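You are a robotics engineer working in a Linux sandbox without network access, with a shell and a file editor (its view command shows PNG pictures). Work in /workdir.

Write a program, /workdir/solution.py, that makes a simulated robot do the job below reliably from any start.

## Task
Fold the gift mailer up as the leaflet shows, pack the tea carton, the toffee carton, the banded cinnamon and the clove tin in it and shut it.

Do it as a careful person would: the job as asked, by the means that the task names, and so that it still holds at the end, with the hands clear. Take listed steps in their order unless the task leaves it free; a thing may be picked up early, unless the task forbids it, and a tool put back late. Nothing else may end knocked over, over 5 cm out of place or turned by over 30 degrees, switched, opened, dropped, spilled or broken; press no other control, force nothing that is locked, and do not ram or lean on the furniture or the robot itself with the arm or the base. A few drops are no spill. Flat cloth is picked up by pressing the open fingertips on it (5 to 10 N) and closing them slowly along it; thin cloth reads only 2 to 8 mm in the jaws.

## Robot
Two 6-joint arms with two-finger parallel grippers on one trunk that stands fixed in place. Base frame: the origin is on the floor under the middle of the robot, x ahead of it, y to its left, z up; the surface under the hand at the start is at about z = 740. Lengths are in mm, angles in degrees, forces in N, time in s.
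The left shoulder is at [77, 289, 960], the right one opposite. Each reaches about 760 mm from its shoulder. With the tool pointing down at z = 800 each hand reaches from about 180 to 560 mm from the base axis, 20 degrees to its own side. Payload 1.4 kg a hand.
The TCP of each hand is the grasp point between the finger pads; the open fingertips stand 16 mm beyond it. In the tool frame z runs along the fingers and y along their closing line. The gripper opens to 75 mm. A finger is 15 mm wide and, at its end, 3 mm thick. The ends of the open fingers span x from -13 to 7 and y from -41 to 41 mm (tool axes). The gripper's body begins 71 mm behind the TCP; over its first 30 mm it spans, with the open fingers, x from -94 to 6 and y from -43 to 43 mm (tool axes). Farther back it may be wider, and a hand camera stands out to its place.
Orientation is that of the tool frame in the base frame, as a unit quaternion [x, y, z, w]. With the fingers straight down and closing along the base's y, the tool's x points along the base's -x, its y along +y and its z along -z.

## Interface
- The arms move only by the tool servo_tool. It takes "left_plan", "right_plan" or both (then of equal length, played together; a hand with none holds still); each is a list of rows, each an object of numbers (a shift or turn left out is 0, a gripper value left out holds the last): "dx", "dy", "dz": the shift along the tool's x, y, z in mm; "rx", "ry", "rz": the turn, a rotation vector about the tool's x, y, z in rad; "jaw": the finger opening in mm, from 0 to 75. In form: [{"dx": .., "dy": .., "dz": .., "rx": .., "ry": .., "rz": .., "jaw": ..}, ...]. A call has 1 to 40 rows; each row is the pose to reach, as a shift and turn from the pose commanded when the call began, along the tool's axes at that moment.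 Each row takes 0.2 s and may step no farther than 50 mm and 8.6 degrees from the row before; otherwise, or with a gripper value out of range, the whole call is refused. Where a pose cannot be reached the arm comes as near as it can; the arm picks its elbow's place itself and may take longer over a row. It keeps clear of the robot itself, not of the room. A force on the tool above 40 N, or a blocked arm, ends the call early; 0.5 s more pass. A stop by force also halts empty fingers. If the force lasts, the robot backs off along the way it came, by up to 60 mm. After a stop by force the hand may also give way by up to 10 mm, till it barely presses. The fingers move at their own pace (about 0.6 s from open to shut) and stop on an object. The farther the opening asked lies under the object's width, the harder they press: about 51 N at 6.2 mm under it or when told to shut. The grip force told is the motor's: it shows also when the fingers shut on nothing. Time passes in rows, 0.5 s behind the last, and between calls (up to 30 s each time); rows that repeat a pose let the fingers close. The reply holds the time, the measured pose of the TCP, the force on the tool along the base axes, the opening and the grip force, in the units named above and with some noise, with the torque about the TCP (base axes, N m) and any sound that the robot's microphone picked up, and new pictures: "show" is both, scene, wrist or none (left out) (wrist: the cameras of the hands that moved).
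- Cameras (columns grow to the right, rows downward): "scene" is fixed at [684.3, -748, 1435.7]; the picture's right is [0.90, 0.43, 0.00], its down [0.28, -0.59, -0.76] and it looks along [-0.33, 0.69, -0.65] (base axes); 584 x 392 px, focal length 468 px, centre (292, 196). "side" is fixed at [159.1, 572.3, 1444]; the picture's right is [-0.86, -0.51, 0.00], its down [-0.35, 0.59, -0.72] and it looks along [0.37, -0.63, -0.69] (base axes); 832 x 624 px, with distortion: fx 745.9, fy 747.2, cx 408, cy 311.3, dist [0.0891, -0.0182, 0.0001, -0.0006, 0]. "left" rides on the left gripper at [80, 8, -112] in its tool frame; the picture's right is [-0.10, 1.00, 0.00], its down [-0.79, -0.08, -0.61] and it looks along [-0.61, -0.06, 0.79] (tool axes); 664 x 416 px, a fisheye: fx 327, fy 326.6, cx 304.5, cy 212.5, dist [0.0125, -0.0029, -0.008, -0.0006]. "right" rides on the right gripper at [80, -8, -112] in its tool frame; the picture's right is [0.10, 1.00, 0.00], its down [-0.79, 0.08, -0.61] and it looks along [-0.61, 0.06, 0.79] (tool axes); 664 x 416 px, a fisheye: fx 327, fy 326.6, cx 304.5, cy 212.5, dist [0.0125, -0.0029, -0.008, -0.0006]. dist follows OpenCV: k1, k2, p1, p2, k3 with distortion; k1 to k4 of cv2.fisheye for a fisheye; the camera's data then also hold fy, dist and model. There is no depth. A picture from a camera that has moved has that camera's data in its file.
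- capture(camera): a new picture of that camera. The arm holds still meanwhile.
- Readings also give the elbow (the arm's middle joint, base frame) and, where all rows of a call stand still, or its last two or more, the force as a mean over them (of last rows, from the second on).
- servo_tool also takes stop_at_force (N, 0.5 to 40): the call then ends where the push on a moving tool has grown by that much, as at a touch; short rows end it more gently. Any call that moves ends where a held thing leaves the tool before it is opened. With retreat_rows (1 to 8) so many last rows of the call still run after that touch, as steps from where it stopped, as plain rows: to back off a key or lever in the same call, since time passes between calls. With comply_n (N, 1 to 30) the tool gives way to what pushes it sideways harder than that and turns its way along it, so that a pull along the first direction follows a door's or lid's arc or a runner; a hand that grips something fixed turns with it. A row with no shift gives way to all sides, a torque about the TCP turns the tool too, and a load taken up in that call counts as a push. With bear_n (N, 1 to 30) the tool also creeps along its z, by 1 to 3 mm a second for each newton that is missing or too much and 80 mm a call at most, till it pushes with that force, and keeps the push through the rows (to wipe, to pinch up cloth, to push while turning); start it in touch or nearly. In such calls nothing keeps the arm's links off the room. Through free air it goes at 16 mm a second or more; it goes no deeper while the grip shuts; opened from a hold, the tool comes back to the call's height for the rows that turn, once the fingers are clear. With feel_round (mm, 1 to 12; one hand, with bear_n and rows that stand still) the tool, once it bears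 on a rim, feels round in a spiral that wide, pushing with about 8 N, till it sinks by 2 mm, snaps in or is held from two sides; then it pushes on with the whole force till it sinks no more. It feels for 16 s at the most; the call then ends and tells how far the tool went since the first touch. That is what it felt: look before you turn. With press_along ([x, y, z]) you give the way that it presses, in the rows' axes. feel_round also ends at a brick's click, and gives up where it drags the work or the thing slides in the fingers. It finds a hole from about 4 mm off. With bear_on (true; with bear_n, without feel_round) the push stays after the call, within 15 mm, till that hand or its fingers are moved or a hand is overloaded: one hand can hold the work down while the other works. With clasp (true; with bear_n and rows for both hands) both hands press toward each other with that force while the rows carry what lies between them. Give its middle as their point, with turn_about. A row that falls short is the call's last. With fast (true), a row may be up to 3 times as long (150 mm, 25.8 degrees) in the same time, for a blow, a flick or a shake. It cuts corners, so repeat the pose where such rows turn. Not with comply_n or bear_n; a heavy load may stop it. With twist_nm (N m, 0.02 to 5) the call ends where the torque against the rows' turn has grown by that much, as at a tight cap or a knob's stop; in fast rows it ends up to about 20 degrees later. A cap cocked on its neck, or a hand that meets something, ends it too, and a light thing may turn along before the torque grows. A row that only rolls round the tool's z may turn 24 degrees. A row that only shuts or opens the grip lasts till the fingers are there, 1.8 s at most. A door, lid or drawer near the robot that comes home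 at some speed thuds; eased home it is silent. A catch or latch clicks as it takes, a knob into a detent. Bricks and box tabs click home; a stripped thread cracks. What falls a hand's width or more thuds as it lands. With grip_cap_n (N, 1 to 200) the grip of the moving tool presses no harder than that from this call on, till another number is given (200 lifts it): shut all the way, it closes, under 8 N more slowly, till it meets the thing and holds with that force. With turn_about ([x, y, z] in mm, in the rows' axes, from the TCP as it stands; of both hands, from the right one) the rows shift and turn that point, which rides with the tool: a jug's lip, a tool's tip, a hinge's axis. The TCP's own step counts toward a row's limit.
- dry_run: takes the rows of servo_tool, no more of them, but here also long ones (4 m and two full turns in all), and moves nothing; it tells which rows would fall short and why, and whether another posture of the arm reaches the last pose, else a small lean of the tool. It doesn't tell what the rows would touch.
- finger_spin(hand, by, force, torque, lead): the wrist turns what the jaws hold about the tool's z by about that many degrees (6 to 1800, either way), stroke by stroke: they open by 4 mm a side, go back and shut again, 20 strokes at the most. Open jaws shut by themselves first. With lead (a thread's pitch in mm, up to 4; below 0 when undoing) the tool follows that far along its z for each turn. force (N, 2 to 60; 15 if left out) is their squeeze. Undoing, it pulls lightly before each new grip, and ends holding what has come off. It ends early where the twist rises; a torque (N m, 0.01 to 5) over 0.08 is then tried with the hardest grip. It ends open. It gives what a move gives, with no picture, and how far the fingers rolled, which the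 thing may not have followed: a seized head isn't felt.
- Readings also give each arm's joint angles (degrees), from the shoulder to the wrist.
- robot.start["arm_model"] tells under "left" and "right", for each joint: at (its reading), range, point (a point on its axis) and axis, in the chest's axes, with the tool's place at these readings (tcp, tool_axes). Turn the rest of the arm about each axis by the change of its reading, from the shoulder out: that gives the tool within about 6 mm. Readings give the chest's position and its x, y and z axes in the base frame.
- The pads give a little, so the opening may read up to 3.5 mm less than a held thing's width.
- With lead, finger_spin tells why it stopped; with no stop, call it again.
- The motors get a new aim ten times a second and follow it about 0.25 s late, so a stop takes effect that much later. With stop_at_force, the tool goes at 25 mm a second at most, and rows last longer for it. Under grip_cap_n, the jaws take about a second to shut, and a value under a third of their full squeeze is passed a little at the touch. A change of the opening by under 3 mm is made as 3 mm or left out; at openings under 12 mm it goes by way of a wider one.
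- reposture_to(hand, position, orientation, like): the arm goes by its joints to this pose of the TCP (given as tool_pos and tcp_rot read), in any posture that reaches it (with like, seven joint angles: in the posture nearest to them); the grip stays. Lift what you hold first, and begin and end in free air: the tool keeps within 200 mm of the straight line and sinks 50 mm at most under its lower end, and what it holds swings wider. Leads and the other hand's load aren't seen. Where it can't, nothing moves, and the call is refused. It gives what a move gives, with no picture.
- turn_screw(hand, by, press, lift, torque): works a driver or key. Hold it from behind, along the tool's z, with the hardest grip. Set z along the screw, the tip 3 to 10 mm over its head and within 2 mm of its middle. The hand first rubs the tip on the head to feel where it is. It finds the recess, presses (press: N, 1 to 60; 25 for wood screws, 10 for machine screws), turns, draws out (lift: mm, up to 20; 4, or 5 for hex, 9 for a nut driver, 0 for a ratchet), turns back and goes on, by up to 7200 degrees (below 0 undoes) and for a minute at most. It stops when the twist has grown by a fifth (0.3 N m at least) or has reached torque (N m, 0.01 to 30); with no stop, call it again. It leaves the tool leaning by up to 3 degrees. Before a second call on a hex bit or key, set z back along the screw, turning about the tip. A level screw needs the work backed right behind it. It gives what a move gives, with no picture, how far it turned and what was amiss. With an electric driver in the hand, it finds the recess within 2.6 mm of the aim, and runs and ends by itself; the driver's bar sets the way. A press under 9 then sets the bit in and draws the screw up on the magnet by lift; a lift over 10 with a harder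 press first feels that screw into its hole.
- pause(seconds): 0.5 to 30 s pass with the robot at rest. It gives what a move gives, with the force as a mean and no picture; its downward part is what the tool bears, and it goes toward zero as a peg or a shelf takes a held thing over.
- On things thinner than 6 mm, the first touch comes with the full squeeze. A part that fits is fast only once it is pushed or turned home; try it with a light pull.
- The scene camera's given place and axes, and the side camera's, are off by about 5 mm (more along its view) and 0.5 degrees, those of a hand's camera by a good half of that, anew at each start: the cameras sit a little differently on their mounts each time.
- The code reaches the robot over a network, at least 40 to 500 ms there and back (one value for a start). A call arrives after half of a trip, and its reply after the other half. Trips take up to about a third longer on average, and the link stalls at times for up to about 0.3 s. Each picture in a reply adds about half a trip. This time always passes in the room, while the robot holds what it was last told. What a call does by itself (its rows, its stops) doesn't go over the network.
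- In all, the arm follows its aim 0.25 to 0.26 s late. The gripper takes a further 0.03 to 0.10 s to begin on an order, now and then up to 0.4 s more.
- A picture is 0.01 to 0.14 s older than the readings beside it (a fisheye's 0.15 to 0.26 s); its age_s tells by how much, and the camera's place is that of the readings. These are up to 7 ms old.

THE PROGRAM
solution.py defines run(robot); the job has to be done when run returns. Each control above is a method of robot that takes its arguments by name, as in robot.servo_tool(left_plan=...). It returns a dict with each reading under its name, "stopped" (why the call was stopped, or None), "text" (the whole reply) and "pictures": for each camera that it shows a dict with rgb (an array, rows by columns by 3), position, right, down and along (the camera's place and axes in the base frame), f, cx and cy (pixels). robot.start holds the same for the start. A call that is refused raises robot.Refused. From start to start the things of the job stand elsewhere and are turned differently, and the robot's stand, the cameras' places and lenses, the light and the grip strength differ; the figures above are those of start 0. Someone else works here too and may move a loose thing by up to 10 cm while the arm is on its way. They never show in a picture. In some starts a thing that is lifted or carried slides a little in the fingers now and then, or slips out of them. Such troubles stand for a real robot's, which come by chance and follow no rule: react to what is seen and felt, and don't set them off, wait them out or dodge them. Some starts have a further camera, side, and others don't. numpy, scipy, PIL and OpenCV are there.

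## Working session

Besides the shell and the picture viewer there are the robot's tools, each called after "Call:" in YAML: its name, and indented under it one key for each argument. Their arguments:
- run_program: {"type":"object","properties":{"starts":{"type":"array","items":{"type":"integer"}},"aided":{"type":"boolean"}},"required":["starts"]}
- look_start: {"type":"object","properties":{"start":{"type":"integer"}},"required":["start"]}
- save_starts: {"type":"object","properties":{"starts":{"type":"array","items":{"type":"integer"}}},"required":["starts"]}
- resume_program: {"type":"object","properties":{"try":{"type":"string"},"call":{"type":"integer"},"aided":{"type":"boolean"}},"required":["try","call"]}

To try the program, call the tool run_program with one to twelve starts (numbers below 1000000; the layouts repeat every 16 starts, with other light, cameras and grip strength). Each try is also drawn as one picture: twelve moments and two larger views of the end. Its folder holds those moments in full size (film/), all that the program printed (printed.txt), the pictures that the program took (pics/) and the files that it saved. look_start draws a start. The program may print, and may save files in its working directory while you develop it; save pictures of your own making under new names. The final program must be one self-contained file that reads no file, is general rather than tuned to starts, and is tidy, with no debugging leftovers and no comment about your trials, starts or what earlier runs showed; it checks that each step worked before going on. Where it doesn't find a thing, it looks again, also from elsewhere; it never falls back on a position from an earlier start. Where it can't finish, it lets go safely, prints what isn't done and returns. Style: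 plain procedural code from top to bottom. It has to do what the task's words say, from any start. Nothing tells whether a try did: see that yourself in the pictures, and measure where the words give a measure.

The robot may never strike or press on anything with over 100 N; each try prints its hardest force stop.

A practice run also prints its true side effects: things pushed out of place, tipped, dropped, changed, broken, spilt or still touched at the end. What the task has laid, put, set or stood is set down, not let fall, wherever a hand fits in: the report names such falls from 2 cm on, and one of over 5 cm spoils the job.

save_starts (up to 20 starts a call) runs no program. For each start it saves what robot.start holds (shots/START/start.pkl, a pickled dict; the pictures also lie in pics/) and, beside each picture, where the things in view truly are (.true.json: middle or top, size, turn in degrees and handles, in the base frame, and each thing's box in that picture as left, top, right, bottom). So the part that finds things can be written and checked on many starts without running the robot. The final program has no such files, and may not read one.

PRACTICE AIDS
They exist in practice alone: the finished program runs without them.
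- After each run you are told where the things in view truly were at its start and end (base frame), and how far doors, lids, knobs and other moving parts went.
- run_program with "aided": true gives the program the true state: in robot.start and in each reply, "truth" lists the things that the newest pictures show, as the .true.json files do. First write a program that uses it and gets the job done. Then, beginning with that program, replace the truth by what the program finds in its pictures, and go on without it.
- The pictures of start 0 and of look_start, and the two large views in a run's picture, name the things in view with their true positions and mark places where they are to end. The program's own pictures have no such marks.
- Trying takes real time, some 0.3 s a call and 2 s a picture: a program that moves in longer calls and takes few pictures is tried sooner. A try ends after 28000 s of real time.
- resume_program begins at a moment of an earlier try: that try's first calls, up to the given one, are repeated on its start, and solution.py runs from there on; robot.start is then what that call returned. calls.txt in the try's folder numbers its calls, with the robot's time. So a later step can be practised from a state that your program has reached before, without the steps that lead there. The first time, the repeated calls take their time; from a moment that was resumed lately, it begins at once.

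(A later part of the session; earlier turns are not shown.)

```bash
cd /workdir; cat parts/50_fold.py; cat parts/80_steps.py
```

```text
# ----------------------------------------------------------------- folding

DWELL = 10
CORNER = np.array([4, 0, 16])


def hold_down(robot, hand, place, rot, force, jaw, aside=0):
    move(robot, hand, (place + 60 * Z + aside, rot), (place + 15 * Z, rot), jaw=jaw, step=30)
    move(robot, hand, (place, rot), (place, rot, -force * Z), step=5.5)


def lift_off(robot, hand, height=60, aside=0):
    place, rot = where(hand, which="planned")
    move(robot, hand, (place, rot), (place + height * Z + aside, rot))


def peel(robot, hand, panel, edge, rot, angle, squeeze):
    """Raise a flat panel: one finger bears behind its crease, the other rolls its edge up.

    The roll begins slowly, so that the outer finger slides up to the edge before it lifts.
    """
    out = toward(*PANELS[panel][1])
    hinge, press = np.cross(out, Z), -(11 + 1.15 * squeeze) * (Z + 0.17 * out)
    rot = turn(hinge, -2) @ rot
    move(robot, hand, (on(panel, edge) - 32.5 * out + 25 * Z, rot), jaw=75, step=35, settle=2)
    glance(robot, hand)
    place = on(panel, edge) - 32.5 * out
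    move(robot, hand, (place, rot), (place, rot, -12 * Z), step=10)
    point = fingertip(rot, -out, 75)
    place, rot = where(hand, point)
    move(robot, hand, (place, rot, press), (place, turn(hinge, -1) @ rot, press), point=point)
    point = fingertip(rot, -out, set_jaws(robot, hand, 50, cap=squeeze))
    rep('shut',hand)
    place, rot = where(hand, point)
    stops = [(place, turn(hinge, part) @ rot, press)
             for part in (*np.arange(0, 6, 0.6), *np.linspace(6, angle, 14))]
    move(robot, hand, *stops, point=point)
    rep('rolled',hand)
    held = arms[hand]["width"] > 52.5
    place, rot = stops[-1][:2]
    set_jaws(robot, hand, 75)
    move(robot, hand, (place, rot), (place + 15 * Z + 5 * out, rot),
         (place + 70 * Z, turn(hinge, -angle) @ rot), point=point)
    if not held:
        raise Trouble(f"the fingers slipped off the {panel} wall")


def against(crease, panel, spot, angle, rot, moment):
    """A stop that holds a crease at an angle by a spot of a panel, against a moment in N mm."""
    place = on(panel, spot, {crease: angle})
    way = on(panel, spot, {crease: angle + 1}) - place
    return place, rot, way * np.radians(moment) / dot(way, way)


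def steps(first, last, step=9):
    return np.linspace(first, last, 2 + int(abs(last - first) / step))


def pinch(robot, hand, cap):
    """Shut the fingers on card."""
    if not 1 < set_jaws(robot, hand, 0, cap) < 9:
        raise Trouble(f"the {hand} fingers missed the card")


def hold_base(robot):
    hold_down(robot, "left", at(34, 62, CARD), aim(-0.55 * Y - Z, Y), 17, 0)


def front_grip(angle, tip=0):
    """A grip on the front wall at an angle, with the base tipped up about the back crease."""
    hinge, axis = at(56.5, 0, CARD / 2), toward(0, 1, 0)
    place = on("front", (-91, -40, 0), {"front": angle})
    return (hinge + turn(axis, tip) @ (place - hinge),
            turn(axis, angle + tip - 90) @ tool((0, 0.8, -1), (0, -1, 0)))


def overfold_front(robot):
    """Turn the gripped front wall in over the base, hold it there to set, and let it go."""
    move(robot, "right", *[(*front_grip(angle), -3 * Z) for angle in steps(82, 128, 7)],
         front_grip(128))
    rot = front_grip(128)[1]
    set_jaws(robot, "right", 20)
    point = fingertip(rot, toward(-1, 0, 0), 20)

    def stop(angle, moment):
        return against("front", "front", (-103, -40, -3), angle, rot, moment)

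    place = stop(146, 0)[0]
    move(robot, "right", stop(126, 240), stop(136, 280), (place, rot, toward(3, 0, -8)),
         (place, rot, toward(4, 0, -12)), point=point, step=5)
    robot.pause(seconds=DWELL)
    move(robot, "right", *[stop(angle, 0) for angle in steps(142, 125)], point=point, step=12)
    stops = [(stop(angle, 0)[0], front_grip(angle)[1]) for angle in steps(120, 80)]
    move(robot, "right", *stops, point=point, jaw=35)
    lift_off(robot, "right", 70)


def fold_front(robot):
    """Push the front wall up by its raised edge, against a finger in line; grip and overfold it."""
    def scoop(angle):
        force = between(angle, {16: (6.5, 0, 0.8), 26: (6.8, 0, 0.8),
                                45: (5.5, 0, 0.3), 66: (4.5, 0, 0)})
        return on("front", (-119.2, -38, -CARD / 2), {"front": angle}), rot, toward(*force)

    brace = at(42, -18, CARD), tool((-0.4, -1.1, -1), (0, 1, 0))
    hold_down(robot, "left", *brace, 21, 0)
    move(robot, "left", (*brace, toward(-2.5, 0, -21)))
    rot, start = front_grip(82)[1], min(folded("front"), 60)
    place = scoop(start)[0]
    pad = fingertip(rot, toward(-1, 0, 0), 72.6) - min(16, (place[2] - TABLE - 6) / 0.78) * Z
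    move(robot, "right", *[(place + toward(-11, *way), front_grip(90)[1])
                           for way in ((-20, 75), (0, 0))], point=pad, jaw=75, step=18)
    move(robot, "right", (place, rot), *[scoop(angle) for angle in steps(start, 66, 5)], point=pad)
    move(robot, "right", front_grip(82), jaw=25, step=6, grip_cap_n=30)
    pinch(robot, "right", 30)
    lift_off(robot, "left", 70)
    hold_base(robot)
    doubt(PLACE, (8, 8, 3))
    assume(CREASE["front"], 80, 5)
    look(robot, "left", "right")
    overfold_front(robot)
    lift_off(robot, "left", 90)


def crease_back(robot):
    """Hold the back wall down and tip the base up by the front wall. Ends with the base held."""
    hold_down(robot, "left", at(83, 60, CARD), tool((-0.05, -0.4, -1), (0, 1, 0)), 14, 0)
    place, rot = front_grip(folded("front"))
    move(robot, "right", (place + toward(0, -50, 85), rot), jaw=40, step=35)
    move(robot, "right", (place, rot), front_grip(82), step=20, settle=2)
    pinch(robot, "right", 30)
    tips = [front_grip(82 - 0.68 * tip, tip) for tip in np.linspace(0, 75, 11)]
    move(robot, "right", *tips, *tips[:4:-1])
    lift_off(robot, "left", 130)
    move(robot, "right", *tips[4::-1])
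    hold_base(robot)
    doubt(PLACE, (8, 8, 3))
    assume(CREASE["front"], 79, 5)
    assume(CREASE["back"], 23, 6)
    look(robot, "left", "right")
    let_go(robot, "right", 40)


def between(value, table):
    """Read off a table of {value: point} by straight lines."""
    return np.array([np.interp(value, list(table), column) for column in zip(*table.values())])


def fold_back(robot):
    """Sweep the lid up from behind: first with the base held, then on with a side wall held."""
    def stop(angle, moment):
        along = between(angle, {20: (0.5, 0.75, -0.45), 45: (0.25, 0.88, -0.4),
                                75: (-0.1, 0.95, -0.28), 100: (-0.2, 0.85, -0.45),
                                135: (0, 0.75, -0.65)})
        spot = between(angle, {20: (250, -88, -7), 70: (242, -85, -7), 85: (205, -85, -9),
                               110: (136, -85, -13), 146: (131, -85, -15)})
        return against("back", "back", spot, angle, tool(along, (-1, 0, 0)), moment)

    point, start = TIP - 27 * Z, min(folded("back") - 4, 65)
    place, rot, _ = stop(start, 0)
    move(robot, "right", (at(30, -200, 130), rot),
         (place - 60 * rot[:, 2] + toward(-20, -30, 15), rot),
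         (place - 45 * rot[:, 2], rot), (place, rot), point=point, jaw=0)
    move(robot, "right", *[stop(angle, 220) for angle in steps(start, 70)], point=point, step=15)
    robot.pause(seconds=3)
    move(robot, "right", *[stop(angle, 0) for angle in steps(65, 30)], point=point)
    lift_off(robot, "left", 90)
    hold_down(robot, "left", at(0, 205, CARD), tool((0, -0.7, -1), (0, 1, 0)), 20, 75)
    move(robot, "right", *[stop(angle, 220) for angle in steps(30, 105, 5)], point=point, step=15)
    place, rot, _ = stop(146, 0)
    move(robot, "right", *[stop(angle, 220) for angle in steps(105, 146, 3)],
         (place, rot, toward(-4.5, 0, -13.5)), point=point, step=15)
    robot.pause(seconds=DWELL)
    peek(robot, "scene",'back max')
    place, rot, _ = stop(72, 0)
    move(robot, "right", *[stop(angle, 0) for angle in steps(142, 72, 6)],
         (place + toward(-10, -70, 10), stop(30, 0)[1]), point=point)
    lift_off(robot, "left")


def front_hold(hand):
    side = SIDE[hand]
    return at(-56.5, 48 * side, 44), tool((0, -side, -1), (0, side, 0))


def hold_front(robot, hand, bear=13):
    """Grip the front wall, set it upright and bear down on it."""
    side, (place, rot) = SIDE[hand], front_hold(hand)
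    wall = on("front", (-101, 48 * side, 0))
    move(robot, hand, (wall + toward(0, 60 * side, 85), rot), jaw=45, step=35)
    move(robot, hand, (wall, rot), step=20, settle=2)
    pinch(robot, hand, 35)
    move(robot, hand, (place, rot), settle=2)
    move(robot, hand, (place, rot, -bear * Z))
    assume(CREASE["front"], 90, 2)
    glance(robot, OTHER[hand])


def glance(robot, hand):
    """Make sure from one hand that the mailer is still where it was."""
    before = at(0, 0, 0)
    doubt(PLACE, (4, 4, 2))
    if misfit(look(robot, hand)) > 0.05 or np.linalg.norm(at(0, 0, 0) - before) > 22:
        raise Trouble("the mailer has moved")


def let_go(robot, hand, jaw, back=80):
    """Take the push off, open the fingers and draw them back."""
    place, rot = where(hand)
    move(robot, hand, (place, rot), settle=2)
    set_jaws(robot, hand, jaw)
    move(robot, hand, (place + 10 * Z - back * rot[:, 2], rot))


def stand_by(robot, *hands):
    """Take hands out to their own sides, where their cameras see the whole mailer."""
    middle = np.maximum(at(-30, 0, 215), (300, -np.inf, 0))
    plans = {hand: path(hand, (middle + 205 * SIDE[hand] * Y,
                               aim(np.array([0.15, -0.75 * SIDE[hand], -0.65]), -X)), step=35)
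             for hand in hands}
    send(robot, plans, dict.fromkeys(hands, 75), settle=3)
    for hand in hands:
        if arms[hand]["unsure"]:
            take_up_command(robot, hand)


def ear_tool(hand, wall, angle):
    poses = {"front": {0: (0.45, -0.58, -0.8, -0.3, 1, 0), 90: (0.15, -0.7, -0.7, -0.25, 1, 0),
                       150: (0.05, -0.65, -0.72, -0.15, 1, 0)},
             "back": {10: (-0.1, -0.75, -0.65, -1, 0, 0), 50: (0.3, -0.72, -0.65, -1, 0, 0),
                      90: (0.8, -0.65, -0.65, -1, 0, 0), 150: (1, -0.6, -0.68, -1, 0, 0)}}[wall]
    return tool(*between(angle, poses).reshape(2, 3) * (1, SIDE[hand], 1))


def fold_ear(robot, hand, wall):
    """Push an ear round, low down so that its wall stays put, and hold it there to set."""
    side, ear, end = SIDE[hand], f"{hand} {wall} ear", 1 if wall == "back" else -1

    def stop(angle, moment):
        return against(ear, ear, (79 * end, 136 * side, -5), angle, ear_tool(hand, wall, angle),
                       moment)

    start = folded(ear)
    place, rot, _ = stop(start - 32, 0)
    move(robot, hand, (place + toward(0, 75 * side, 75), rot),
         (place + toward(0, 20 * side, 15), rot), jaw=0, step=35)
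    move(robot, hand, (place, rot), *[stop(angle, 65) for angle in steps(start, 152, 8)], step=10)
    robot.pause(seconds=DWELL)

    rot = stop(120, 0)[1]
    stops = [(stop(angle, 0)[0], rot) for angle in steps(135, 80, 15)]
    move(robot, hand, *stops, (stops[-1][0] + toward(-10, 65 * side, 60), rot))


def stand_lid_up(robot, hand):
    """Push the back wall upright by the tuck flap; its crease's friction then keeps it there."""
    side = SIDE[hand]
    rot = tool((0.15, -0.8 * side, -0.6), (-1, 0, 0))

    def stop(angle, moment):
        return against("back", "back", (262, 68 * side, -9), angle, rot, moment)

    start = folded("back") - 7
    place = stop(start, 0)[0]
    move(robot, hand, (at(20, 175 * side, 250), rot), (place - 75 * rot[:, 2], rot), (place, rot),
         jaw=0, step=35)
    move(robot, hand, *[stop(angle, 90) for angle in steps(start, 93, 3)], step=12)
    place = stop(83, 0)[0]
    move(robot, hand, (place, rot), (place - 75 * rot[:, 2], rot), (at(0, 175 * side, 250), rot))
    stand_by(robot, hand)
    assume(CREASE["back"], 87, 5)
    glance(robot, hand)


def side_tool(hand, lean, pitch=0.55):
    """Fingers that close across a side wall, leaning out from the mailer by so many degrees."""
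    return turn(toward(SIDE[hand], 0, 0), -lean) @ tool((pitch, 0, -1), (-1, 0, 0))


def roll_side(robot, hand):
    """Feel for the table, slide under a side's edge, lift it and roll its end over the ears.

    The upper finger draws away from the creases as it pushes, so that both of them bend.
    """
    side = SIDE[hand]

    def stop(outer, top, inner, lever, force, lean=55, jaw=56):
        angles = {f"{hand} outer": outer, f"{hand} top": top, f"{hand} inner": inner}
        place = on(f"{hand} inner", (0, (173 + lever) * side, -2), angles)
        way, rot = np.radians(outer + top + inner + 65), side_tool(hand, lean)
        return (place + rot[:, 1] * np.sign(rot[:, 1] @ toward(0, side, 0)) * jaw / 2, rot,
                force * toward(0, side * np.cos(way), np.sin(way)), jaw)

    rot, place = side_tool(hand, 55), at(0, 254 * side, 0)
    move(robot, hand, (place + 90 * Z, rot), (place + 22 * Z, rot), point=CORNER, jaw=0, step=35)
    move(robot, hand, (place, rot), (place, rot, -5 * Z), point=CORNER, step=4, settle=2)
    rep('touch',hand,CORNER)
    low = np.clip(where(hand, CORNER)[0][2] - TABLE, -6, 12) + 3
    lifts = [stop(outer, 4, 31, 40 - 0.38 * outer, 1, jaw=0)[:3] for outer in steps(0, 58, 15)]
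    move(robot, hand, (place + low * Z, rot), (at(0, 215 * side, low), rot), point=CORNER, step=7)
    rep('under',hand,CORNER)
    move(robot, hand, *lifts, point=CORNER, step=10)
    for jaw in (20, 40, 56):
        move(robot, hand, stop(58, 4, 31, 17, 0.6, jaw=jaw)[:3], point=CORNER, jaw=jaw, settle=0)
    follow(robot, hand, [
        stop(75, 4, 33, 16, 1.2), stop(90, 6, 38, 16, 2.5), stop(90, 12, 48, 18, 4, 52),
        stop(90, 25, 50, 21, 4, 45), stop(90, 42, 50, 24, 3.7, 36), stop(90, 60, 50, 28, 3.3, 25),
        stop(88, 76, 50, 33, 3, 12), stop(86, 84, 54, 40, 2.7, 3, 50)], CORNER)


def close_side(robot, hand):
    """Push a side that has sprung open upright again, and turn its end down."""
    side = SIDE[hand]
    stops = [(at(3, out * side, up), side_tool(hand, lean), toward(0, -push * side, -bear), jaw)
             for out, up, lean, push, bear, jaw in (
                 (155, 57, 55, 0, 0, 56), (112, 57, 55, 2, 0, 56), (91, 58, 55, 4, 0, 56),
                 (84, 50, 35, 3, 2, 52), (82, 41, 15, 2, 3, 48), (83, 35, 0, 1, 2, 44))]
    move(robot, hand, (at(0, 200 * side, 120), stops[0][1]), point=CORNER, jaw=56, step=35)
    follow(robot, hand, stops, CORNER, 5)


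def seat_tabs(robot, hand):
    """Squeeze a rolled side shut, and press its tabs into their slots with the palm."""
    side, palm, rot = SIDE[hand], np.array([5, 0, -71]), side_tool(hand, 0, 1.1)
    place, inward = at(-32, 99 * side, 71), toward(0, -side, 0)
    rep('rolled',hand,CORNER)
    move(robot, hand, (at(5, 85 * side, 20), side_tool(hand, 0), -2 * Z), point=CORNER, jaw=38)
    rep('down',hand,CORNER)
    if where(hand)[0][2] > TABLE + 52:
        raise Trouble(f"the {hand} side does not go down between the walls")
    move(robot, hand, (place + 12 * inward, rot, -Z), point=palm, jaw=33, step=12)
    for force in (14, 18, 22):
        move(robot, hand, (place, rot, inward), point=palm, jaw=0, grip_cap_n=21 + force, settle=7)
        move(robot, hand, (place, rot, inward - force * Z), point=palm)
        rep('press',hand,palm)
        set_jaws(robot, hand, 9)
        set_jaws(robot, hand, 14)
        rep('eased',hand,palm)
        if "click" in sounds:
            break
    move(robot, hand, (place, rot), (place + 30 * Z, side_tool(hand, 0)), point=palm, jaw=25)
    let_go(robot, hand, 25, 55)


# --------------------------------------------------------------- the steps
# Each step returns the creases that it has worked on, with the angles it expects of them.

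TRIES = 5


def inspect(robot, expected):
    """Measure the mailer from both sides; failing that, from above."""
    doubt([CREASE[crease] for crease in ("front", "back", "lid")], 2.5)
    for crease, angle in expected.items():
        assume(CREASE[crease], angle, 5)
    stand_by(robot, "left", "right")
    for hand in SIDE:
        assume(PLAY[hand], 0, JOINT_PLAY)
    views = [photograph(robot, name) for name in ("left", "right", "scene")]
    if not (fit_mailer(views, expected) or fit_mailer(views + overview(robot, -25, 25), expected)):
        raise Trouble("the mailer is not seen as it should be")
    return views


def set_straight(robot):
    """Bring the mailer back to the work place if it has strayed."""
    shift, angle, slack = astray()
    if abs(shift[0]) < 1.5 * slack and abs(shift[1]) < 28 and abs(angle) < 7 or folded("lid") > 25:
        return
    if folded("front") < 50:
        lay_blank(robot)
    else:
        hand, yaw = nearest_hand(at(-56.5, 0, 0)), belief["values"][2] + angle
        place = at(*CENTRE) + shift - turn(Z, yaw) @ CENTRE
        hold_front(robot, hand, 0)
        assume(PLACE, (*place[:2], yaw), np.array([6, 6, 3]))
        move(robot, hand, front_hold(hand), step=8, settle=3)
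        let_go(robot, hand, 45)
    inspect(robot, {})


def attempt(robot, work, expected, done):
    """Do a piece of work till the pictures show that it is done."""
    for _ in range(TRIES):
        try:
            set_straight(robot)
            work()
            inspect(robot, expected)
        except Trouble as trouble:
            recover(robot, trouble)
            inspect(robot, {crease: folded(crease) for crease in expected})
        if done():
            return
        say('NOT DONE',expected)
    raise Trouble("could not fold: " + ", ".join(expected))


def raise_front_edge(robot):
    def work():
        hand = "left" if belief["values"][2] > 10 else "right"
        rot = tool((0, -0.12 * SIDE[hand], -1), (0, SIDE[hand], 0))
        make_way(robot, OTHER[hand])
        peel(robot, hand, "front", (-119.2, -66, 0), rot, 44, next(squeezes))

    squeezes = cycle((10, 13, 11))
    stand_by(robot, "left", "right")
    attempt(robot, work, {"front": 16}, lambda: folded("front") > 10)


def raise_side_edges(robot):
    for hand, side in SIDE.items():
        crease, squeezes = f"{hand} inner", cycle((7, 10, 12))
        attempt(robot, lambda: peel(robot, hand, crease, (0, 233.7 * side, 0),
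                                    side_tool(hand, 0, 0.08), 52, next(squeezes)),
                {crease: 21}, lambda: folded(crease) > 12)


def raise_front(robot):
    for hand in SIDE:
        doubt(CREASE[f"{hand} front ear"], 1)

    def work():
        fold_front(robot)
        for hand in SIDE:
            assume(CREASE[f"{hand} front ear"], -15, 4)

    attempt(robot, work, {"front": 85}, lambda: folded("front") > 74)


def raise_back(robot):
    def work():
        if folded("back") < 14:
            crease_back(robot)
        else:
            hold_base(robot)
        fold_back(robot)
        doubt(CREASE["front"], 5)
        assume(CREASE["left inner"], 14, 5)
        for hand in SIDE:
            assume(CREASE[f"{hand} back ear"], -16, 4)

    attempt(robot, work, {"back": 88}, lambda: folded("back") > 76)


def turn_ears_in(robot):
    for hand in SIDE:
        ears = {f"{hand} {wall} ear": wall for wall in ("back", "front")}

        def work():
            hold_front(robot, OTHER[hand])
            if folded("back") < 84 and folded(f"{hand} back ear") < 76:
                stand_lid_up(robot, hand)
            for ear, wall in ears.items():
                if folded(ear) < 76:
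                    fold_ear(robot, hand, wall)
            stand_by(robot, hand)
            let_go(robot, OTHER[hand], 45)
            doubt([CREASE["front"], CREASE["back"]], 7)

        attempt(robot, work, dict.fromkeys(ears, 90), lambda: min(map(folded, ears)) >= 76)


def roll_sides(robot):
    for hand in ("right", "left"):
        side = [f"{hand} {part}" for part in ("outer", "top", "inner")]

        def work():
            hold_front(robot, OTHER[hand])
            if folded("back") < 85:
                stand_lid_up(robot, hand)
            if folded(side[0]) < 30:
                roll_side(robot, hand)
            else:
                close_side(robot, hand)
            seat_tabs(robot, hand)
            stand_by(robot, hand)
            let_go(robot, OTHER[hand], 45)

        sounds.clear()
        attempt(robot, work, dict.fromkeys(side, 90),
                lambda: "click" in sounds and folded(side[0]) > 75)
        assume([CREASE[crease] for crease in (*side, f"{hand} front ear", f"{hand} back ear")],
               90, 0.5)
        save(hand + 'side')


def pack_goods(robot):
    for name in PACKING:
        for _ in range(6):
            try:
                set_straight(robot)
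                make_ready(robot, name)
                pack(robot, nearest_hand(room[name]), name)
                break
            except Trouble as trouble:
                lost_at = where(nearest_hand(room[name]))[0]
                recover(robot, trouble)
                views = inspect(robot, {})
                if fell_inside(views, name, lost_at):
                    break
                search(robot, [name], views)
                say('   found',name,local(room[name][:3]),room[name][3])
        else:
            raise Trouble(f"the {name} could not be packed")
        inspect(robot, {})
        goods()


def turn_flaps_in(robot):
    for hand in SIDE:
        def work():
            hold_front(robot, OTHER[hand])
            fold_wing(robot, hand)
            stand_by(robot, hand)
            let_go(robot, OTHER[hand], 45)

        attempt(robot, work, {f"{hand} wing": 92}, lambda: folded(f"{hand} wing") > 82)

    def work():
        hold_front(robot, "left")
        crease_tuck(robot)
        stand_by(robot, "right")
        let_go(robot, "left", 45)

    attempt(robot, work, {"tuck": 41}, lambda: folded("tuck") > 30)


def shut(robot):
    attempt(robot, lambda: shut_lid(robot), {"lid": 90, "tuck": 90}, lambda: folded("lid") > 83)


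def clear_table(robot):
    search(robot, list(GOODS), survey(robot))
    room["middle"] = work_place()
    say('goal',room['middle'])
    for name in sorted(GOODS, key=lambda name: room[name][0]):
        make_ready(robot, name)


STEPS = [clear_table, lay_blank, raise_front_edge, raise_front, raise_side_edges, raise_back,
         turn_ears_in, roll_sides, pack_goods, turn_flaps_in, shut]
```

```bash
cd /workdir; cat parts/10_model.py; cat parts/90_run.py; cat D.py
```

```text
"""Fold the gift mailer, pack the four goods in it and shut it.

The mailer is kept as a model of hinged panels, which is fitted to the pictures together with
the errors of the arms and cameras. Every step is planned from that model and checked by it.
"""
import re
from contextlib import suppress
from copy import deepcopy
from itertools import cycle, product, takewhile

import cv2
import numpy as np
from scipy.ndimage import (binary_opening, distance_transform_edt, gaussian_filter,
                           gaussian_filter1d, label, map_coordinates)
from scipy.spatial.transform import Rotation

TABLE = 740.0
CARD = 2.8
X, Y, Z = np.eye(3)
SIDE = {"left": 1, "right": -1}
OTHER = {"left": "right", "right": "left"}


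def unit(vector):
    return vector / (np.linalg.norm(vector, axis=-1, keepdims=True) + 1e-12)


def dot(a, b):
    return np.sum(a * b, axis=-1)


def turn(axis, degrees):
    x, y, z = axis
    cross = np.array([[0, -z, y], [z, 0, -x], [-y, x, 0]])
    angle = np.radians(degrees)
    return np.eye(3) + np.sin(angle) * cross + (1 - np.cos(angle)) * cross @ cross


def wrap(degrees, period=360):
    return (degrees + period / 2) % period - period / 2


# ---------------------------------------------------------------- the arms

JOINT_POINTS = np.array([[60, 0, 960], [80, 0, 960], [80, 0, 1224], [325, 0, 1284],
                         [325, 0, 1210], [325, 0, 1174.0]]) - 300 * Y
JOINT_AXES = np.array([Z, Y, Y, Y, -X, -Z])
JOINT_ZERO = np.array([0, 0, 90, 90, 90, 0.0])
JOINT_LOW = np.array([-148, -88, 2, -88, 2, -118.0])
JOINT_HIGH = np.array([173, 118, 175, 88, 178, 118.0])
TOOL_ZERO = np.array([281, -300, 1043.7])
TOOL_DOWN = np.diag([-1, 1, -1.0])


def forward(hand, joints):
    """TCP, tool axes, and a point on and the direction of each joint's axis."""
    rot, shift, points, axes = np.eye(3), np.zeros(3), [], []
    for point, axis, angle in zip(JOINT_POINTS, JOINT_AXES, joints - JOINT_ZERO):
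        points.append(rot @ point + shift)
        axes.append(rot @ axis)
        step = turn(axis, angle)
        shift = shift + rot @ (point - step @ point)
        rot = rot @ step
    mirror = np.diag([1, -SIDE[hand], 1])
    return (mirror @ (rot @ TOOL_ZERO + shift), mirror @ rot @ TOOL_DOWN @ mirror,
            np.array(points) @ mirror, -SIDE[hand] * np.array(axes) @ mirror)


def inverse(hand, position, rot):
    """Joint angles for a tool pose, and the room left to the nearest limit."""
    mirror = np.diag([1, -SIDE[hand], 1])
    position, rot = mirror @ position, mirror @ rot @ mirror
    wrist = position - 166.3 * rot[:, 2] - 44 * rot[:, 0] - JOINT_POINTS[0]
    swing = np.degrees(np.arctan2(wrist[1], wrist[0]))
    rot = turn(Z, -swing) @ rot
    pitch = np.arctan2(-rot[0, 2], -rot[2, 2])
    lean = -np.degrees(np.arcsin(np.clip(rot[1, 2], -1, 1)))
    rest = (turn(Y, np.degrees(pitch)) @ turn(-X, lean)).T @ rot @ TOOL_DOWN
    out = np.hypot(wrist[0], wrist[1]) - 20 + 74 * np.sin(pitch)
    up = wrist[2] + 74 * np.cos(pitch)
    upper, fore, span = 264, np.hypot(245, 60), np.hypot(out, up)
    bend = np.arccos(np.clip((span**2 - upper**2 - fore**2) / (2 * upper * fore), -1, 1))
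    shoulder = np.arctan2(out, up) - np.arctan2(fore * np.sin(bend), upper + fore * np.cos(bend))
    elbow = bend + np.arctan2(60, 245)
    joints = np.r_[swing, np.degrees([shoulder, elbow, pitch + np.pi - shoulder - elbow]),
                   90 + lean, -np.degrees(np.arctan2(rest[1, 0], rest[0, 0]))]
    return joints, min((joints - JOINT_LOW).min(), (JOINT_HIGH - joints).min(),
                       upper + fore - span)


# -------------------------------------------------------------- the mailer
# Its own axes: x from the front wall to the lid, y to the left, z up.

def mirrored(half):
    return half + [(x, -y) for x, y in half[::-1]]


def lay_out_panels():
    """Each panel's parent, its way out from its crease, that crease's place, and its outline."""
    panels = {
        "base": (None, X, 0, mirrored([(-56.5, 103.2), (56.5, 103.2)])),
        "front": ("base", -X, 56.5, mirrored(
            [(-56.5, 100), (-119.2, 100), (-119.2, 10), (-113, 8), (-109.5, 3)])),
        "back": ("base", X, 56.5, mirrored([(56.5, 100), (119.5, 100)])),
        "lid": ("back", X, 119.5, mirrored([(119.5, 92), (229.5, 92)])),
        "tuck": ("lid", X, 229.5, mirrored(
            [(229.5, 87.8), (264, 87.8), (275, 85), (283.5, 77), (286.3, 66)])),
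    }
    ear = np.array([(59, 100), (59, 152), (102, 152), (115.6, 128), (117, 100)])
    wing = [(120, 92), (124.4, 104.4), (135, 120.3), (152, 135.4), (171, 146), (204, 146),
            (223.6, 92)]
    inner = [(54, 173), (51, 233.7), (41, 233.7), (39, 236.5), (21, 236.5), (19, 233.7)]
    for side, sign in SIDE.items():
        for name, parent, crease, outline in [
            ("front ear", "front", 100, ear * (-1, 1)),
            ("back ear", "back", 100, ear),
            ("wing", "lid", 92, wing),
            ("outer", "base", 103.2,
             [(58.2, 103.2), (58.2, 166.3), (-58.2, 166.3), (-58.2, 103.2)]),
            ("top", side + " outer", 166.3, [(54, 166.3), (54, 173), (-54, 173), (-54, 166.3)]),
            ("inner", side + " top", 173, inner + [(-x, y) for x, y in inner[::-1]]),
        ]:
            panels[f"{side} {name}"] = (parent, sign * Y, crease, np.array(outline) * (1, sign))
    return panels


PANELS = lay_out_panels()
NAMES = list(PANELS)
PARENTS = [NAMES.index(panel[0]) if panel[0] else -1 for panel in PANELS.values()]
SLOTS = [np.array([(18.3, 94.3), (41.7, 94.3), (41.7, 98.7), (18.3, 98.7)]) * (a, b)
         for a in (1, -1) for b in (1, -1)]


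def draw_blank():
    """The flat blank as a map of panel numbers, two cells a millimetre."""
    chart = np.full((1200, 1200), -1, np.int16)
    shapes = [(panel[3], number) for number, panel in enumerate(PANELS.values())]
    for outline, number in shapes + [(slot, -1) for slot in SLOTS]:
        cv2.fillPoly(chart, [np.int32(np.round(np.array(outline) * 2 + 600))], number)
    return chart


BLANK = draw_blank()


def panel_at(flat):
    cell = np.clip(np.round(flat[..., :2] * 2 + 600), 0, 1199).astype(int)
    return BLANK[cell[..., 1], cell[..., 0]]


def sample_edges():
    """Points along all edges: panel, place, outward normal, and whether it is a crease."""
    rows = []
    shapes = [(panel[3], number) for number, panel in enumerate(PANELS.values())]
    for outline, number in shapes + [(slot, 0) for slot in SLOTS]:
        corners = np.c_[np.array(outline, float), np.zeros(len(outline))]
        for a, b in zip(corners, np.roll(corners, -1, axis=0)):
            count = int(np.linalg.norm(b - a) / 4)
            for point in a + np.outer((np.arange(count) + 0.5) / max(count, 1), b - a):
                normal = unit(np.cross(b - a, Z))
                if panel_at(point - 1.5 * normal) != number:
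                    normal = -normal
                beyond = panel_at(point + 1.5 * normal)
                if beyond < 0 or PARENTS[beyond] != number:
                    rows.append((number, point, normal, beyond >= 0 and beyond == PARENTS[number]))
    return [np.array(column) for column in zip(*rows)]


def sample_rims():
    """Points round each panel, close enough for its outline to bend in a fisheye picture."""
    rows = []
    for number, panel in enumerate(PANELS.values()):
        corners = np.c_[np.array(panel[3], float), np.zeros(len(panel[3]))]
        for a, b in zip(corners, np.roll(corners, -1, axis=0)):
            count = 1 + int(np.linalg.norm(b - a) / 30)
            rows += [(number, point) for point in np.linspace(a, b, count, endpoint=False)]
    return [np.array(column) for column in zip(*rows)]


EDGE_PANEL, EDGE_POINT, EDGE_NORMAL, EDGE_CREASE = sample_edges()
RIM_PANEL, RIM_POINT = sample_rims()

# What is estimated: the mailer's place, its creases, and the errors of joints and cameras.
PLACE = slice(0, 3)
CREASE = {name: 2 + number for number, name in enumerate(NAMES) if number}
BUILD = {"left": slice(19, 32), "right": slice(32, 45)}
PLAY = {"left": slice(45, 51), "right": slice(51, 57)}
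MOUNT = {"left": slice(57, 63), "right": slice(63, 69), "scene": slice(69, 75),
         "side": slice(75, 81)}


def panel_frames(values):
    """For each panel the turn and shift that take the flat blank to the room."""
    rots = [turn(Z, values[2])]
    shifts = [np.array([values[0], values[1], TABLE + CARD / 2])]
    for name, parent in zip(NAMES[1:], PARENTS[1:]):
        out, crease = PANELS[name][1:3]
        step = turn((out[1], -out[0], 0), values[CREASE[name]])
        shifts.append(shifts[parent] + rots[parent] @ (out - step @ out) * crease)
        rots.append(rots[parent] @ step)
    return np.array(rots), np.array(shifts)


def card_hits(frames, eye, points):
    """How far from the eye each ray through the points meets each panel (inf for a miss)."""
    rots, shifts = frames
    eyes = np.einsum("kji,kj->ki", rots, eye - shifts)[:, None]
    rays = np.einsum("kji,nj->kni", rots, unit(points - eye))
    far = -eyes[..., 2] / (rays[..., 2] + 1e-9)
    hit = panel_at(eyes + far[..., None] * rays) == np.arange(len(NAMES))[:, None]
    return np.where(hit & (far > 0), far, np.inf)


def run(robot):
    start_belief()
    arms.update({hand: {"jaw": 75, "unsure": False} for hand in SIDE})
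    note_readings(robot.start)
    for hand in SIDE:
        rest_where_read(hand)
    for number, step in enumerate(STEPS):
        try:
            step(robot)
        except (Trouble, ValueError, robot.Refused) as trouble:
            recover(robot, trouble)
            names = [left.__name__.replace("_", " ") for left in STEPS[number:]]
            print("not done:", ", ".join(names))
            return
    print("done")
# dev harness: wraps the robot, logs, checks clearances, saves state
import glob,pickle,signal,time,os
for _f in sorted(glob.glob('/workdir/parts/[0-8]*.py')):exec(compile(open(_f).read(),_f,'exec'))
from scipy.ndimage import distance_transform_edt
from scipy.spatial import cKDTree
np.set_printoptions(precision=1,suppress=True,linewidth=200)
LOG=open('log.txt','w');T={};N={'calls':0,'pics':0,'clock':0}
def say(*a):print(*a,file=LOG,flush=True)
ALIAS={'front':'front wall','back':'back wall','tuck':'tuck flap','outer':'outer wall','top':'wall top','inner':'inner wall','wing':'lid wing'}
def tname(n):return 'gift mailer '+' '.join(n.split()[:-1]+[ALIAS.get(n.split()[-1],n.split()[-1])])
def short(n):return n if ' ' not in n else ''.join(w[0] for w in n.split())
def truth(est=False):
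    if 'gift mailer' not in T:return 'est '+str(belief['values'][:3])+' '.join(f"{short(n)}={belief['values'][i]:.0f}" for n,i in CREASE.items() if abs(belief['values'][i])>1.5)
    m=T['gift mailer'];v=belief['values']
    s=f"[{m['centre'][0]:.0f} {m['centre'][1]:.0f} {wrap(m['yaw']+90):.0f}"+(f" t{m['tilt']}" if m['tilt'] else '')+']'+(str(v[:3]) if est else '')
    b=T.get(tname('back'))
    for n in('left back ear','right back ear'):
        t=T.get(tname(n))
        if t and t['n']==N['calls'] and not(b and b['n']==N['calls']) and t['centre'][2]>745:
            p=turn(Z,-wrap(m['yaw']+90))@(np.array(t['centre'])-m['centre']);o=(np.sin(np.radians(t['now']))*26);c=np.array([56.5-p[0],p[2]])
            b=T[tname('back')]=dict(n=N['calls'],now=wrap(180-np.degrees(np.arctan2(c[1],c[0])+np.arctan2(o,30.5))))
    for n,i in CREASE.items():
        t=T.get(tname(n))
        if t and (abs(t['now'])>1.5 or est and abs(v[i])>1.5):s+=f" {short(n)}={t['now']:.0f}"+('' if t['n']==N['calls'] else '?')+(f"/{v[i]:.0f}" if est else '')
    return s
def local(p):return turn(Z,-belief['values'][2])@(p-at(0,0,0))
def push(h,pt=TIP):
    a=arms[h];p,R,ps,ax=forward(h,a['read']);J=np.cross(ax,p+R@pt-ps)/1000;w=1/(FRICTION*STIFFNESS)
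    return turn(Z,-belief['values'][2])@np.linalg.lstsq(J*w[:,None],(a['sent']-a['read']-.7*a['way']*FRICTION)*STIFFNESS*w,rcond=None)[0]
def rep(tag,h=None,pt=TIP):
    say(tag,*([h[0],local(where(h,pt)[0]),'F',push(h,pt),'w',arms[h]['width'],N.get(h+'gf')] if h else []),truth())
DIST=[distance_transform_edt(np.pad(BLANK[::2,::2]!=k,100,constant_values=True)).astype(np.float32) for k in range(len(NAMES))]
def cloud(h,q,jaw):
    P=[]
    for d in np.arange(0,88,7.):
        x0=np.interp(d,[0,56,66,87],[-8,-55,-85,-94]);t=np.interp(d,[0,25,76,87],[2.5,5,24,5])
        for x in np.linspace(x0,6,int((6-x0)/10)+2):
            P+=[(x,s*(jaw/2+y),16-d,0,d>20) for s in(1,-1) for y in(0,t)]
    P+=[(x,y,z,0,2) for x in np.linspace(-94,6,9) for y in np.linspace(-43,43,8) for z in(-71,-101)]
    P+=[(-44,0,z,33,2) for z in(-110,-130,-150,-170)]+[(90,8*SIDE[h],-122,22,3)]+[(x,0,-135,7,3) for x in(0,20,40,60)]+[(x,y,-106,4,2) for x in(-60,-44,-28) for y in(-47,47)]
    P=np.array(P,float);p,R,ps,ax,_=true_tool(h,q,belief['values']);W=np.c_[p+P[:,:3]@R.T,P[:,3:]]
    for a,b,r in((5,3,36),(3,2,32)):W=np.r_[W,[np.r_[ps[a]+(ps[b]-ps[a])*t,r,4] for t in np.linspace(0,1,5 if a==5 else 9)]]
    f=unit(np.cross(ax[3],ps[4]-ps[3]))*SIDE[h]*-1*(1 if h=='right' else -1)
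    f=f*np.sign(f@forward(h,np.r_[q[:4],90,0])[1][:,0])*-1
    for t in(45,65,85):
        for a in range(0,360,45):W=np.r_[W,[np.r_[ps[4]+f*t+26*(np.cos(a/57.3)*ax[3]+np.sin(a/57.3)*np.cross(f,ax[3])),5,5]]]
    return W
PART=['tip','finger','body','cam','arm','motor']
def clearance(h,q,jaw,values=None):
    W=cloud(h,q,jaw);W=W[W[:,4]>0];rots,sh=panel_frames(belief['values'] if values is None else values);out=[]
    for k,n in enumerate(NAMES):
        f=(W[:,:3]-sh[k])@rots[k];c=np.clip(np.round(f[:,:2]+400),0,799).astype(int)
        d=np.hypot(DIST[k][c[:,1],c[:,0]],f[:,2])-W[:,3]-1.4;i=d.argmin();out.append((d[i],PART[int(W[i,4])],n))
    d=W[:,2]-W[:,3]-TABLE;i=d.argmin();out.append((d[i],PART[int(W[i,4])],'table'))
    d=np.hypot(np.maximum(W[:,0]-130,0),np.maximum(np.abs(W[:,2]-878)-15,0))-W[:,3];i=d.argmin();out.append((d[i],PART[int(W[i,4])],'plate'))
    return out
def apart(ql,qr):
    a,b=cloud('left',ql,arms['left']['jaw']),cloud('right',qr,arms['right']['jaw'])
    return (np.linalg.norm(a[:,None,:3]-b[None,:,:3],axis=2)-a[:,None,3]-b[None,:,3]).min()
class Wrap:
    def __init__(s,r):s.r=r;s.start=r.start;s.Refused=r.Refused;s.note(r.start)
    def note(s,r):
        N['clock']=r.get('clock',N['clock']);N.update({h+'gf':r[h+'_grasp_force'] for h in SIDE if h+'_grasp_force' in r})
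        for t in r.get('truth',[]):T[t['name']]=dict(t,n=N['calls'])
        return r
    def __getattr__(s,k):
        def f(**kw):
            r=getattr(s.r,k)(**kw);N['calls']+=1
            big={h[0]:(r[h+'_force'],np.round(arms[h]['force']).tolist()) for h in SIDE if h+'_force' in r and np.linalg.norm(r[h+'_force'])>N.get('big',32)}
            if big:say('      force',k[:5],big)
            if 'left the tool' in (r['stopped'] or ''):say('   (lost)')
            elif r['stopped'] or 'short' in r['text']:say('!!',k,r['stopped'],' | '.join(l for l in r['text'].split('\n') if not l.startswith(('left_','right_','chest','clock')))[:500])
            if r['stopped'] and 'left the tool' not in r['stopped']:
                import traceback;say('   in',[f'{f.name}:{f.lineno}' for f in traceback.extract_stack()[-6:-1]])
            if 'short' in r['text'] and N.get('verbose'):
                import traceback;say('   in',[f.name for f in traceback.extract_stack()[-7:-1]],*[(h,'sent',arms[h]['sent'],'plan',arms[h]['planned'],'read',r.get(h+'_joint angles'),kw[h+'_plan'][0]) for h in SIDE if h+'_plan' in kw])
            for l in r['text'].split('\n'):
                if 'sound' in l or 'click' in l or 'heard' in l:say('   ~~',l[:200])
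            if r['stopped'] and 'left the tool' not in r['stopped']:
                for h in SIDE:
                    if h+'_joint angles' in r:
                        q=np.delete(np.array(r[h+'_joint angles'],float),2);p,R=true_tool(h,q,belief['values'])[:2];say('   at',h,local(p+R@TIP),'q',q,'F',r[h+'_force'],[(round(c[0]),)+c[1:] for c in sorted(clearance(h,q,arms[h]['width']))[:3]])
            return s.note(r)
        return f
def begin(robot,state=None,limit=900):
    signal.alarm(limit)
    if state:
        st=pickle.load(open(state if state[0]=='/' else glob.glob(f'/workdir/runs/{state}.pkl')[0],'rb'))
        arms.update(st[0]);belief.update(st[1]);T.update(st[2]);N.update(st[3])
        if len(st)>4 and 'room' in globals():room.update(st[4])
    robot=Wrap(robot)
    for a in arms.values():a.setdefault('unsure',False)
    if not state:
        start_belief()
        for h in SIDE:arms[h]=dict(jaw=75.,unsure=False)
        note_readings(robot.start)
        for h in SIDE:rest_where_read(h)
    return robot
def save(name):
    pickle.dump((arms,belief,T,N,globals().get('room',{})),open(name+'.pkl','wb'));say('SAVED',name,'call',N['calls'],'t',N['clock'],truth(True))
def overlay(view,reach=3):
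    v=belief['values'];cam=true_camera(view,v);im=(255*(view['rgb'][...,::-1]/255.)**.8).astype(np.uint8).copy()
    pn,p,a,fr=visible_edges(v,cam[0])
    for q in project(view,cam,p):cv2.circle(im,tuple(np.int32(q*4+.5)),2,(0,0,255),-1,shift=2)
    pn,p,a,ms,ns,sc=match_edges(view,v,reach)
    for q,m in zip(project(view,cam,p),ms*sc):cv2.circle(im,tuple(np.int32(q*4+.5)),3,(0,255,0) if abs(m)<1.2 else (0,255,255),-1,shift=2)
    return im
_fit=fit_views
def fit_views(views,*a,**k):
    st=pickle.dumps((belief,arms,T));r=_fit(views,*a,**k)
    for v in views:
        if 'id' not in v:
            N['pics']+=1;v['id']=N['pics']
            pickle.dump(({k:w for k,w in v.items() if k not in('hue','light','card','table','kind')},st),open(f"v{v['id']:03d}.pk",'wb'))
        cv2.imwrite(f"o{v['id']:03d}_{v['name']}.jpg",overlay(v))
    say('  fit',[f"{v['id']}{v['name'][:2]}" for v in views],r[0],round(r[1],2),f'mis {misfit(views):.3f}',truth(True));return r
def from_truth():
    m=T['gift mailer'];assume(PLACE,[*m['centre'][:2],wrap(m['yaw']+90)],np.array([3,3,1]))

_move=move
def move(robot,hand,*a,**k):
    _move(robot,hand,*a,**k)
    if N.get('verbose',1):rep('   mv '+str(local(a[-1][0])),hand,k.get('point',TIP))
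def jd(h):
    a=arms[h];say('      dq',h[0],np.round(a['sent']-a['read']-.7*a['way']*FRICTION,2),'tau',np.round(100*(a['sent']-a['read']-.7*a['way']*FRICTION)*STIFFNESS),'q',a['read'])

def peek(robot,cam,tag=''):
    v=photograph(robot,cam);rep(tag,cam if cam in SIDE else None);return v
def tell(*names):
    for n,i in CREASE.items():
        t=T.get(tname(n))
        if t and t['n']>=N['calls']-3 and (not names or n in names or short(n) in names):assume(i,t['now'],2.)

def dbg(robot,h,tag,out):
    if not N.get('dbg'):return
    photograph(robot,h);R=where(h)[1]
    say(tag,'in',local(where(h,fingertip(R,-out,arms[h]['width']))[0]),'out',local(where(h,fingertip(R,out,arms[h]['width']))[0]),'w',arms[h]['width'],'F',push(h),truth())

def goods():say('   goods',{n[:3]:(local(np.array(T[n]['centre'])).round().astype(int).tolist(),round(wrap(T[n]['yaw']-belief['values'][2],180)),T[n]['tilt']) for n in GOODS if n in T})
def play(robot,state=None,first=None,last=None,limit=3000,verbose=0,dbg=0,**opts):
    robot=begin(robot,state,limit);N.pop('tries',0);N.update(opts);N['verbose']=verbose;N['dbg']=dbg
    names=[s.__name__ for s in STEPS]
    try:
        for s in STEPS[names.index(first) if first else 0:names.index(last)+1 if last else None]:
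            s(robot);save(s.__name__)
        say('DONE')
    except Trouble as e:
        say('TROUBLE',e);photograph(robot,'scene');say(truth(True))
```

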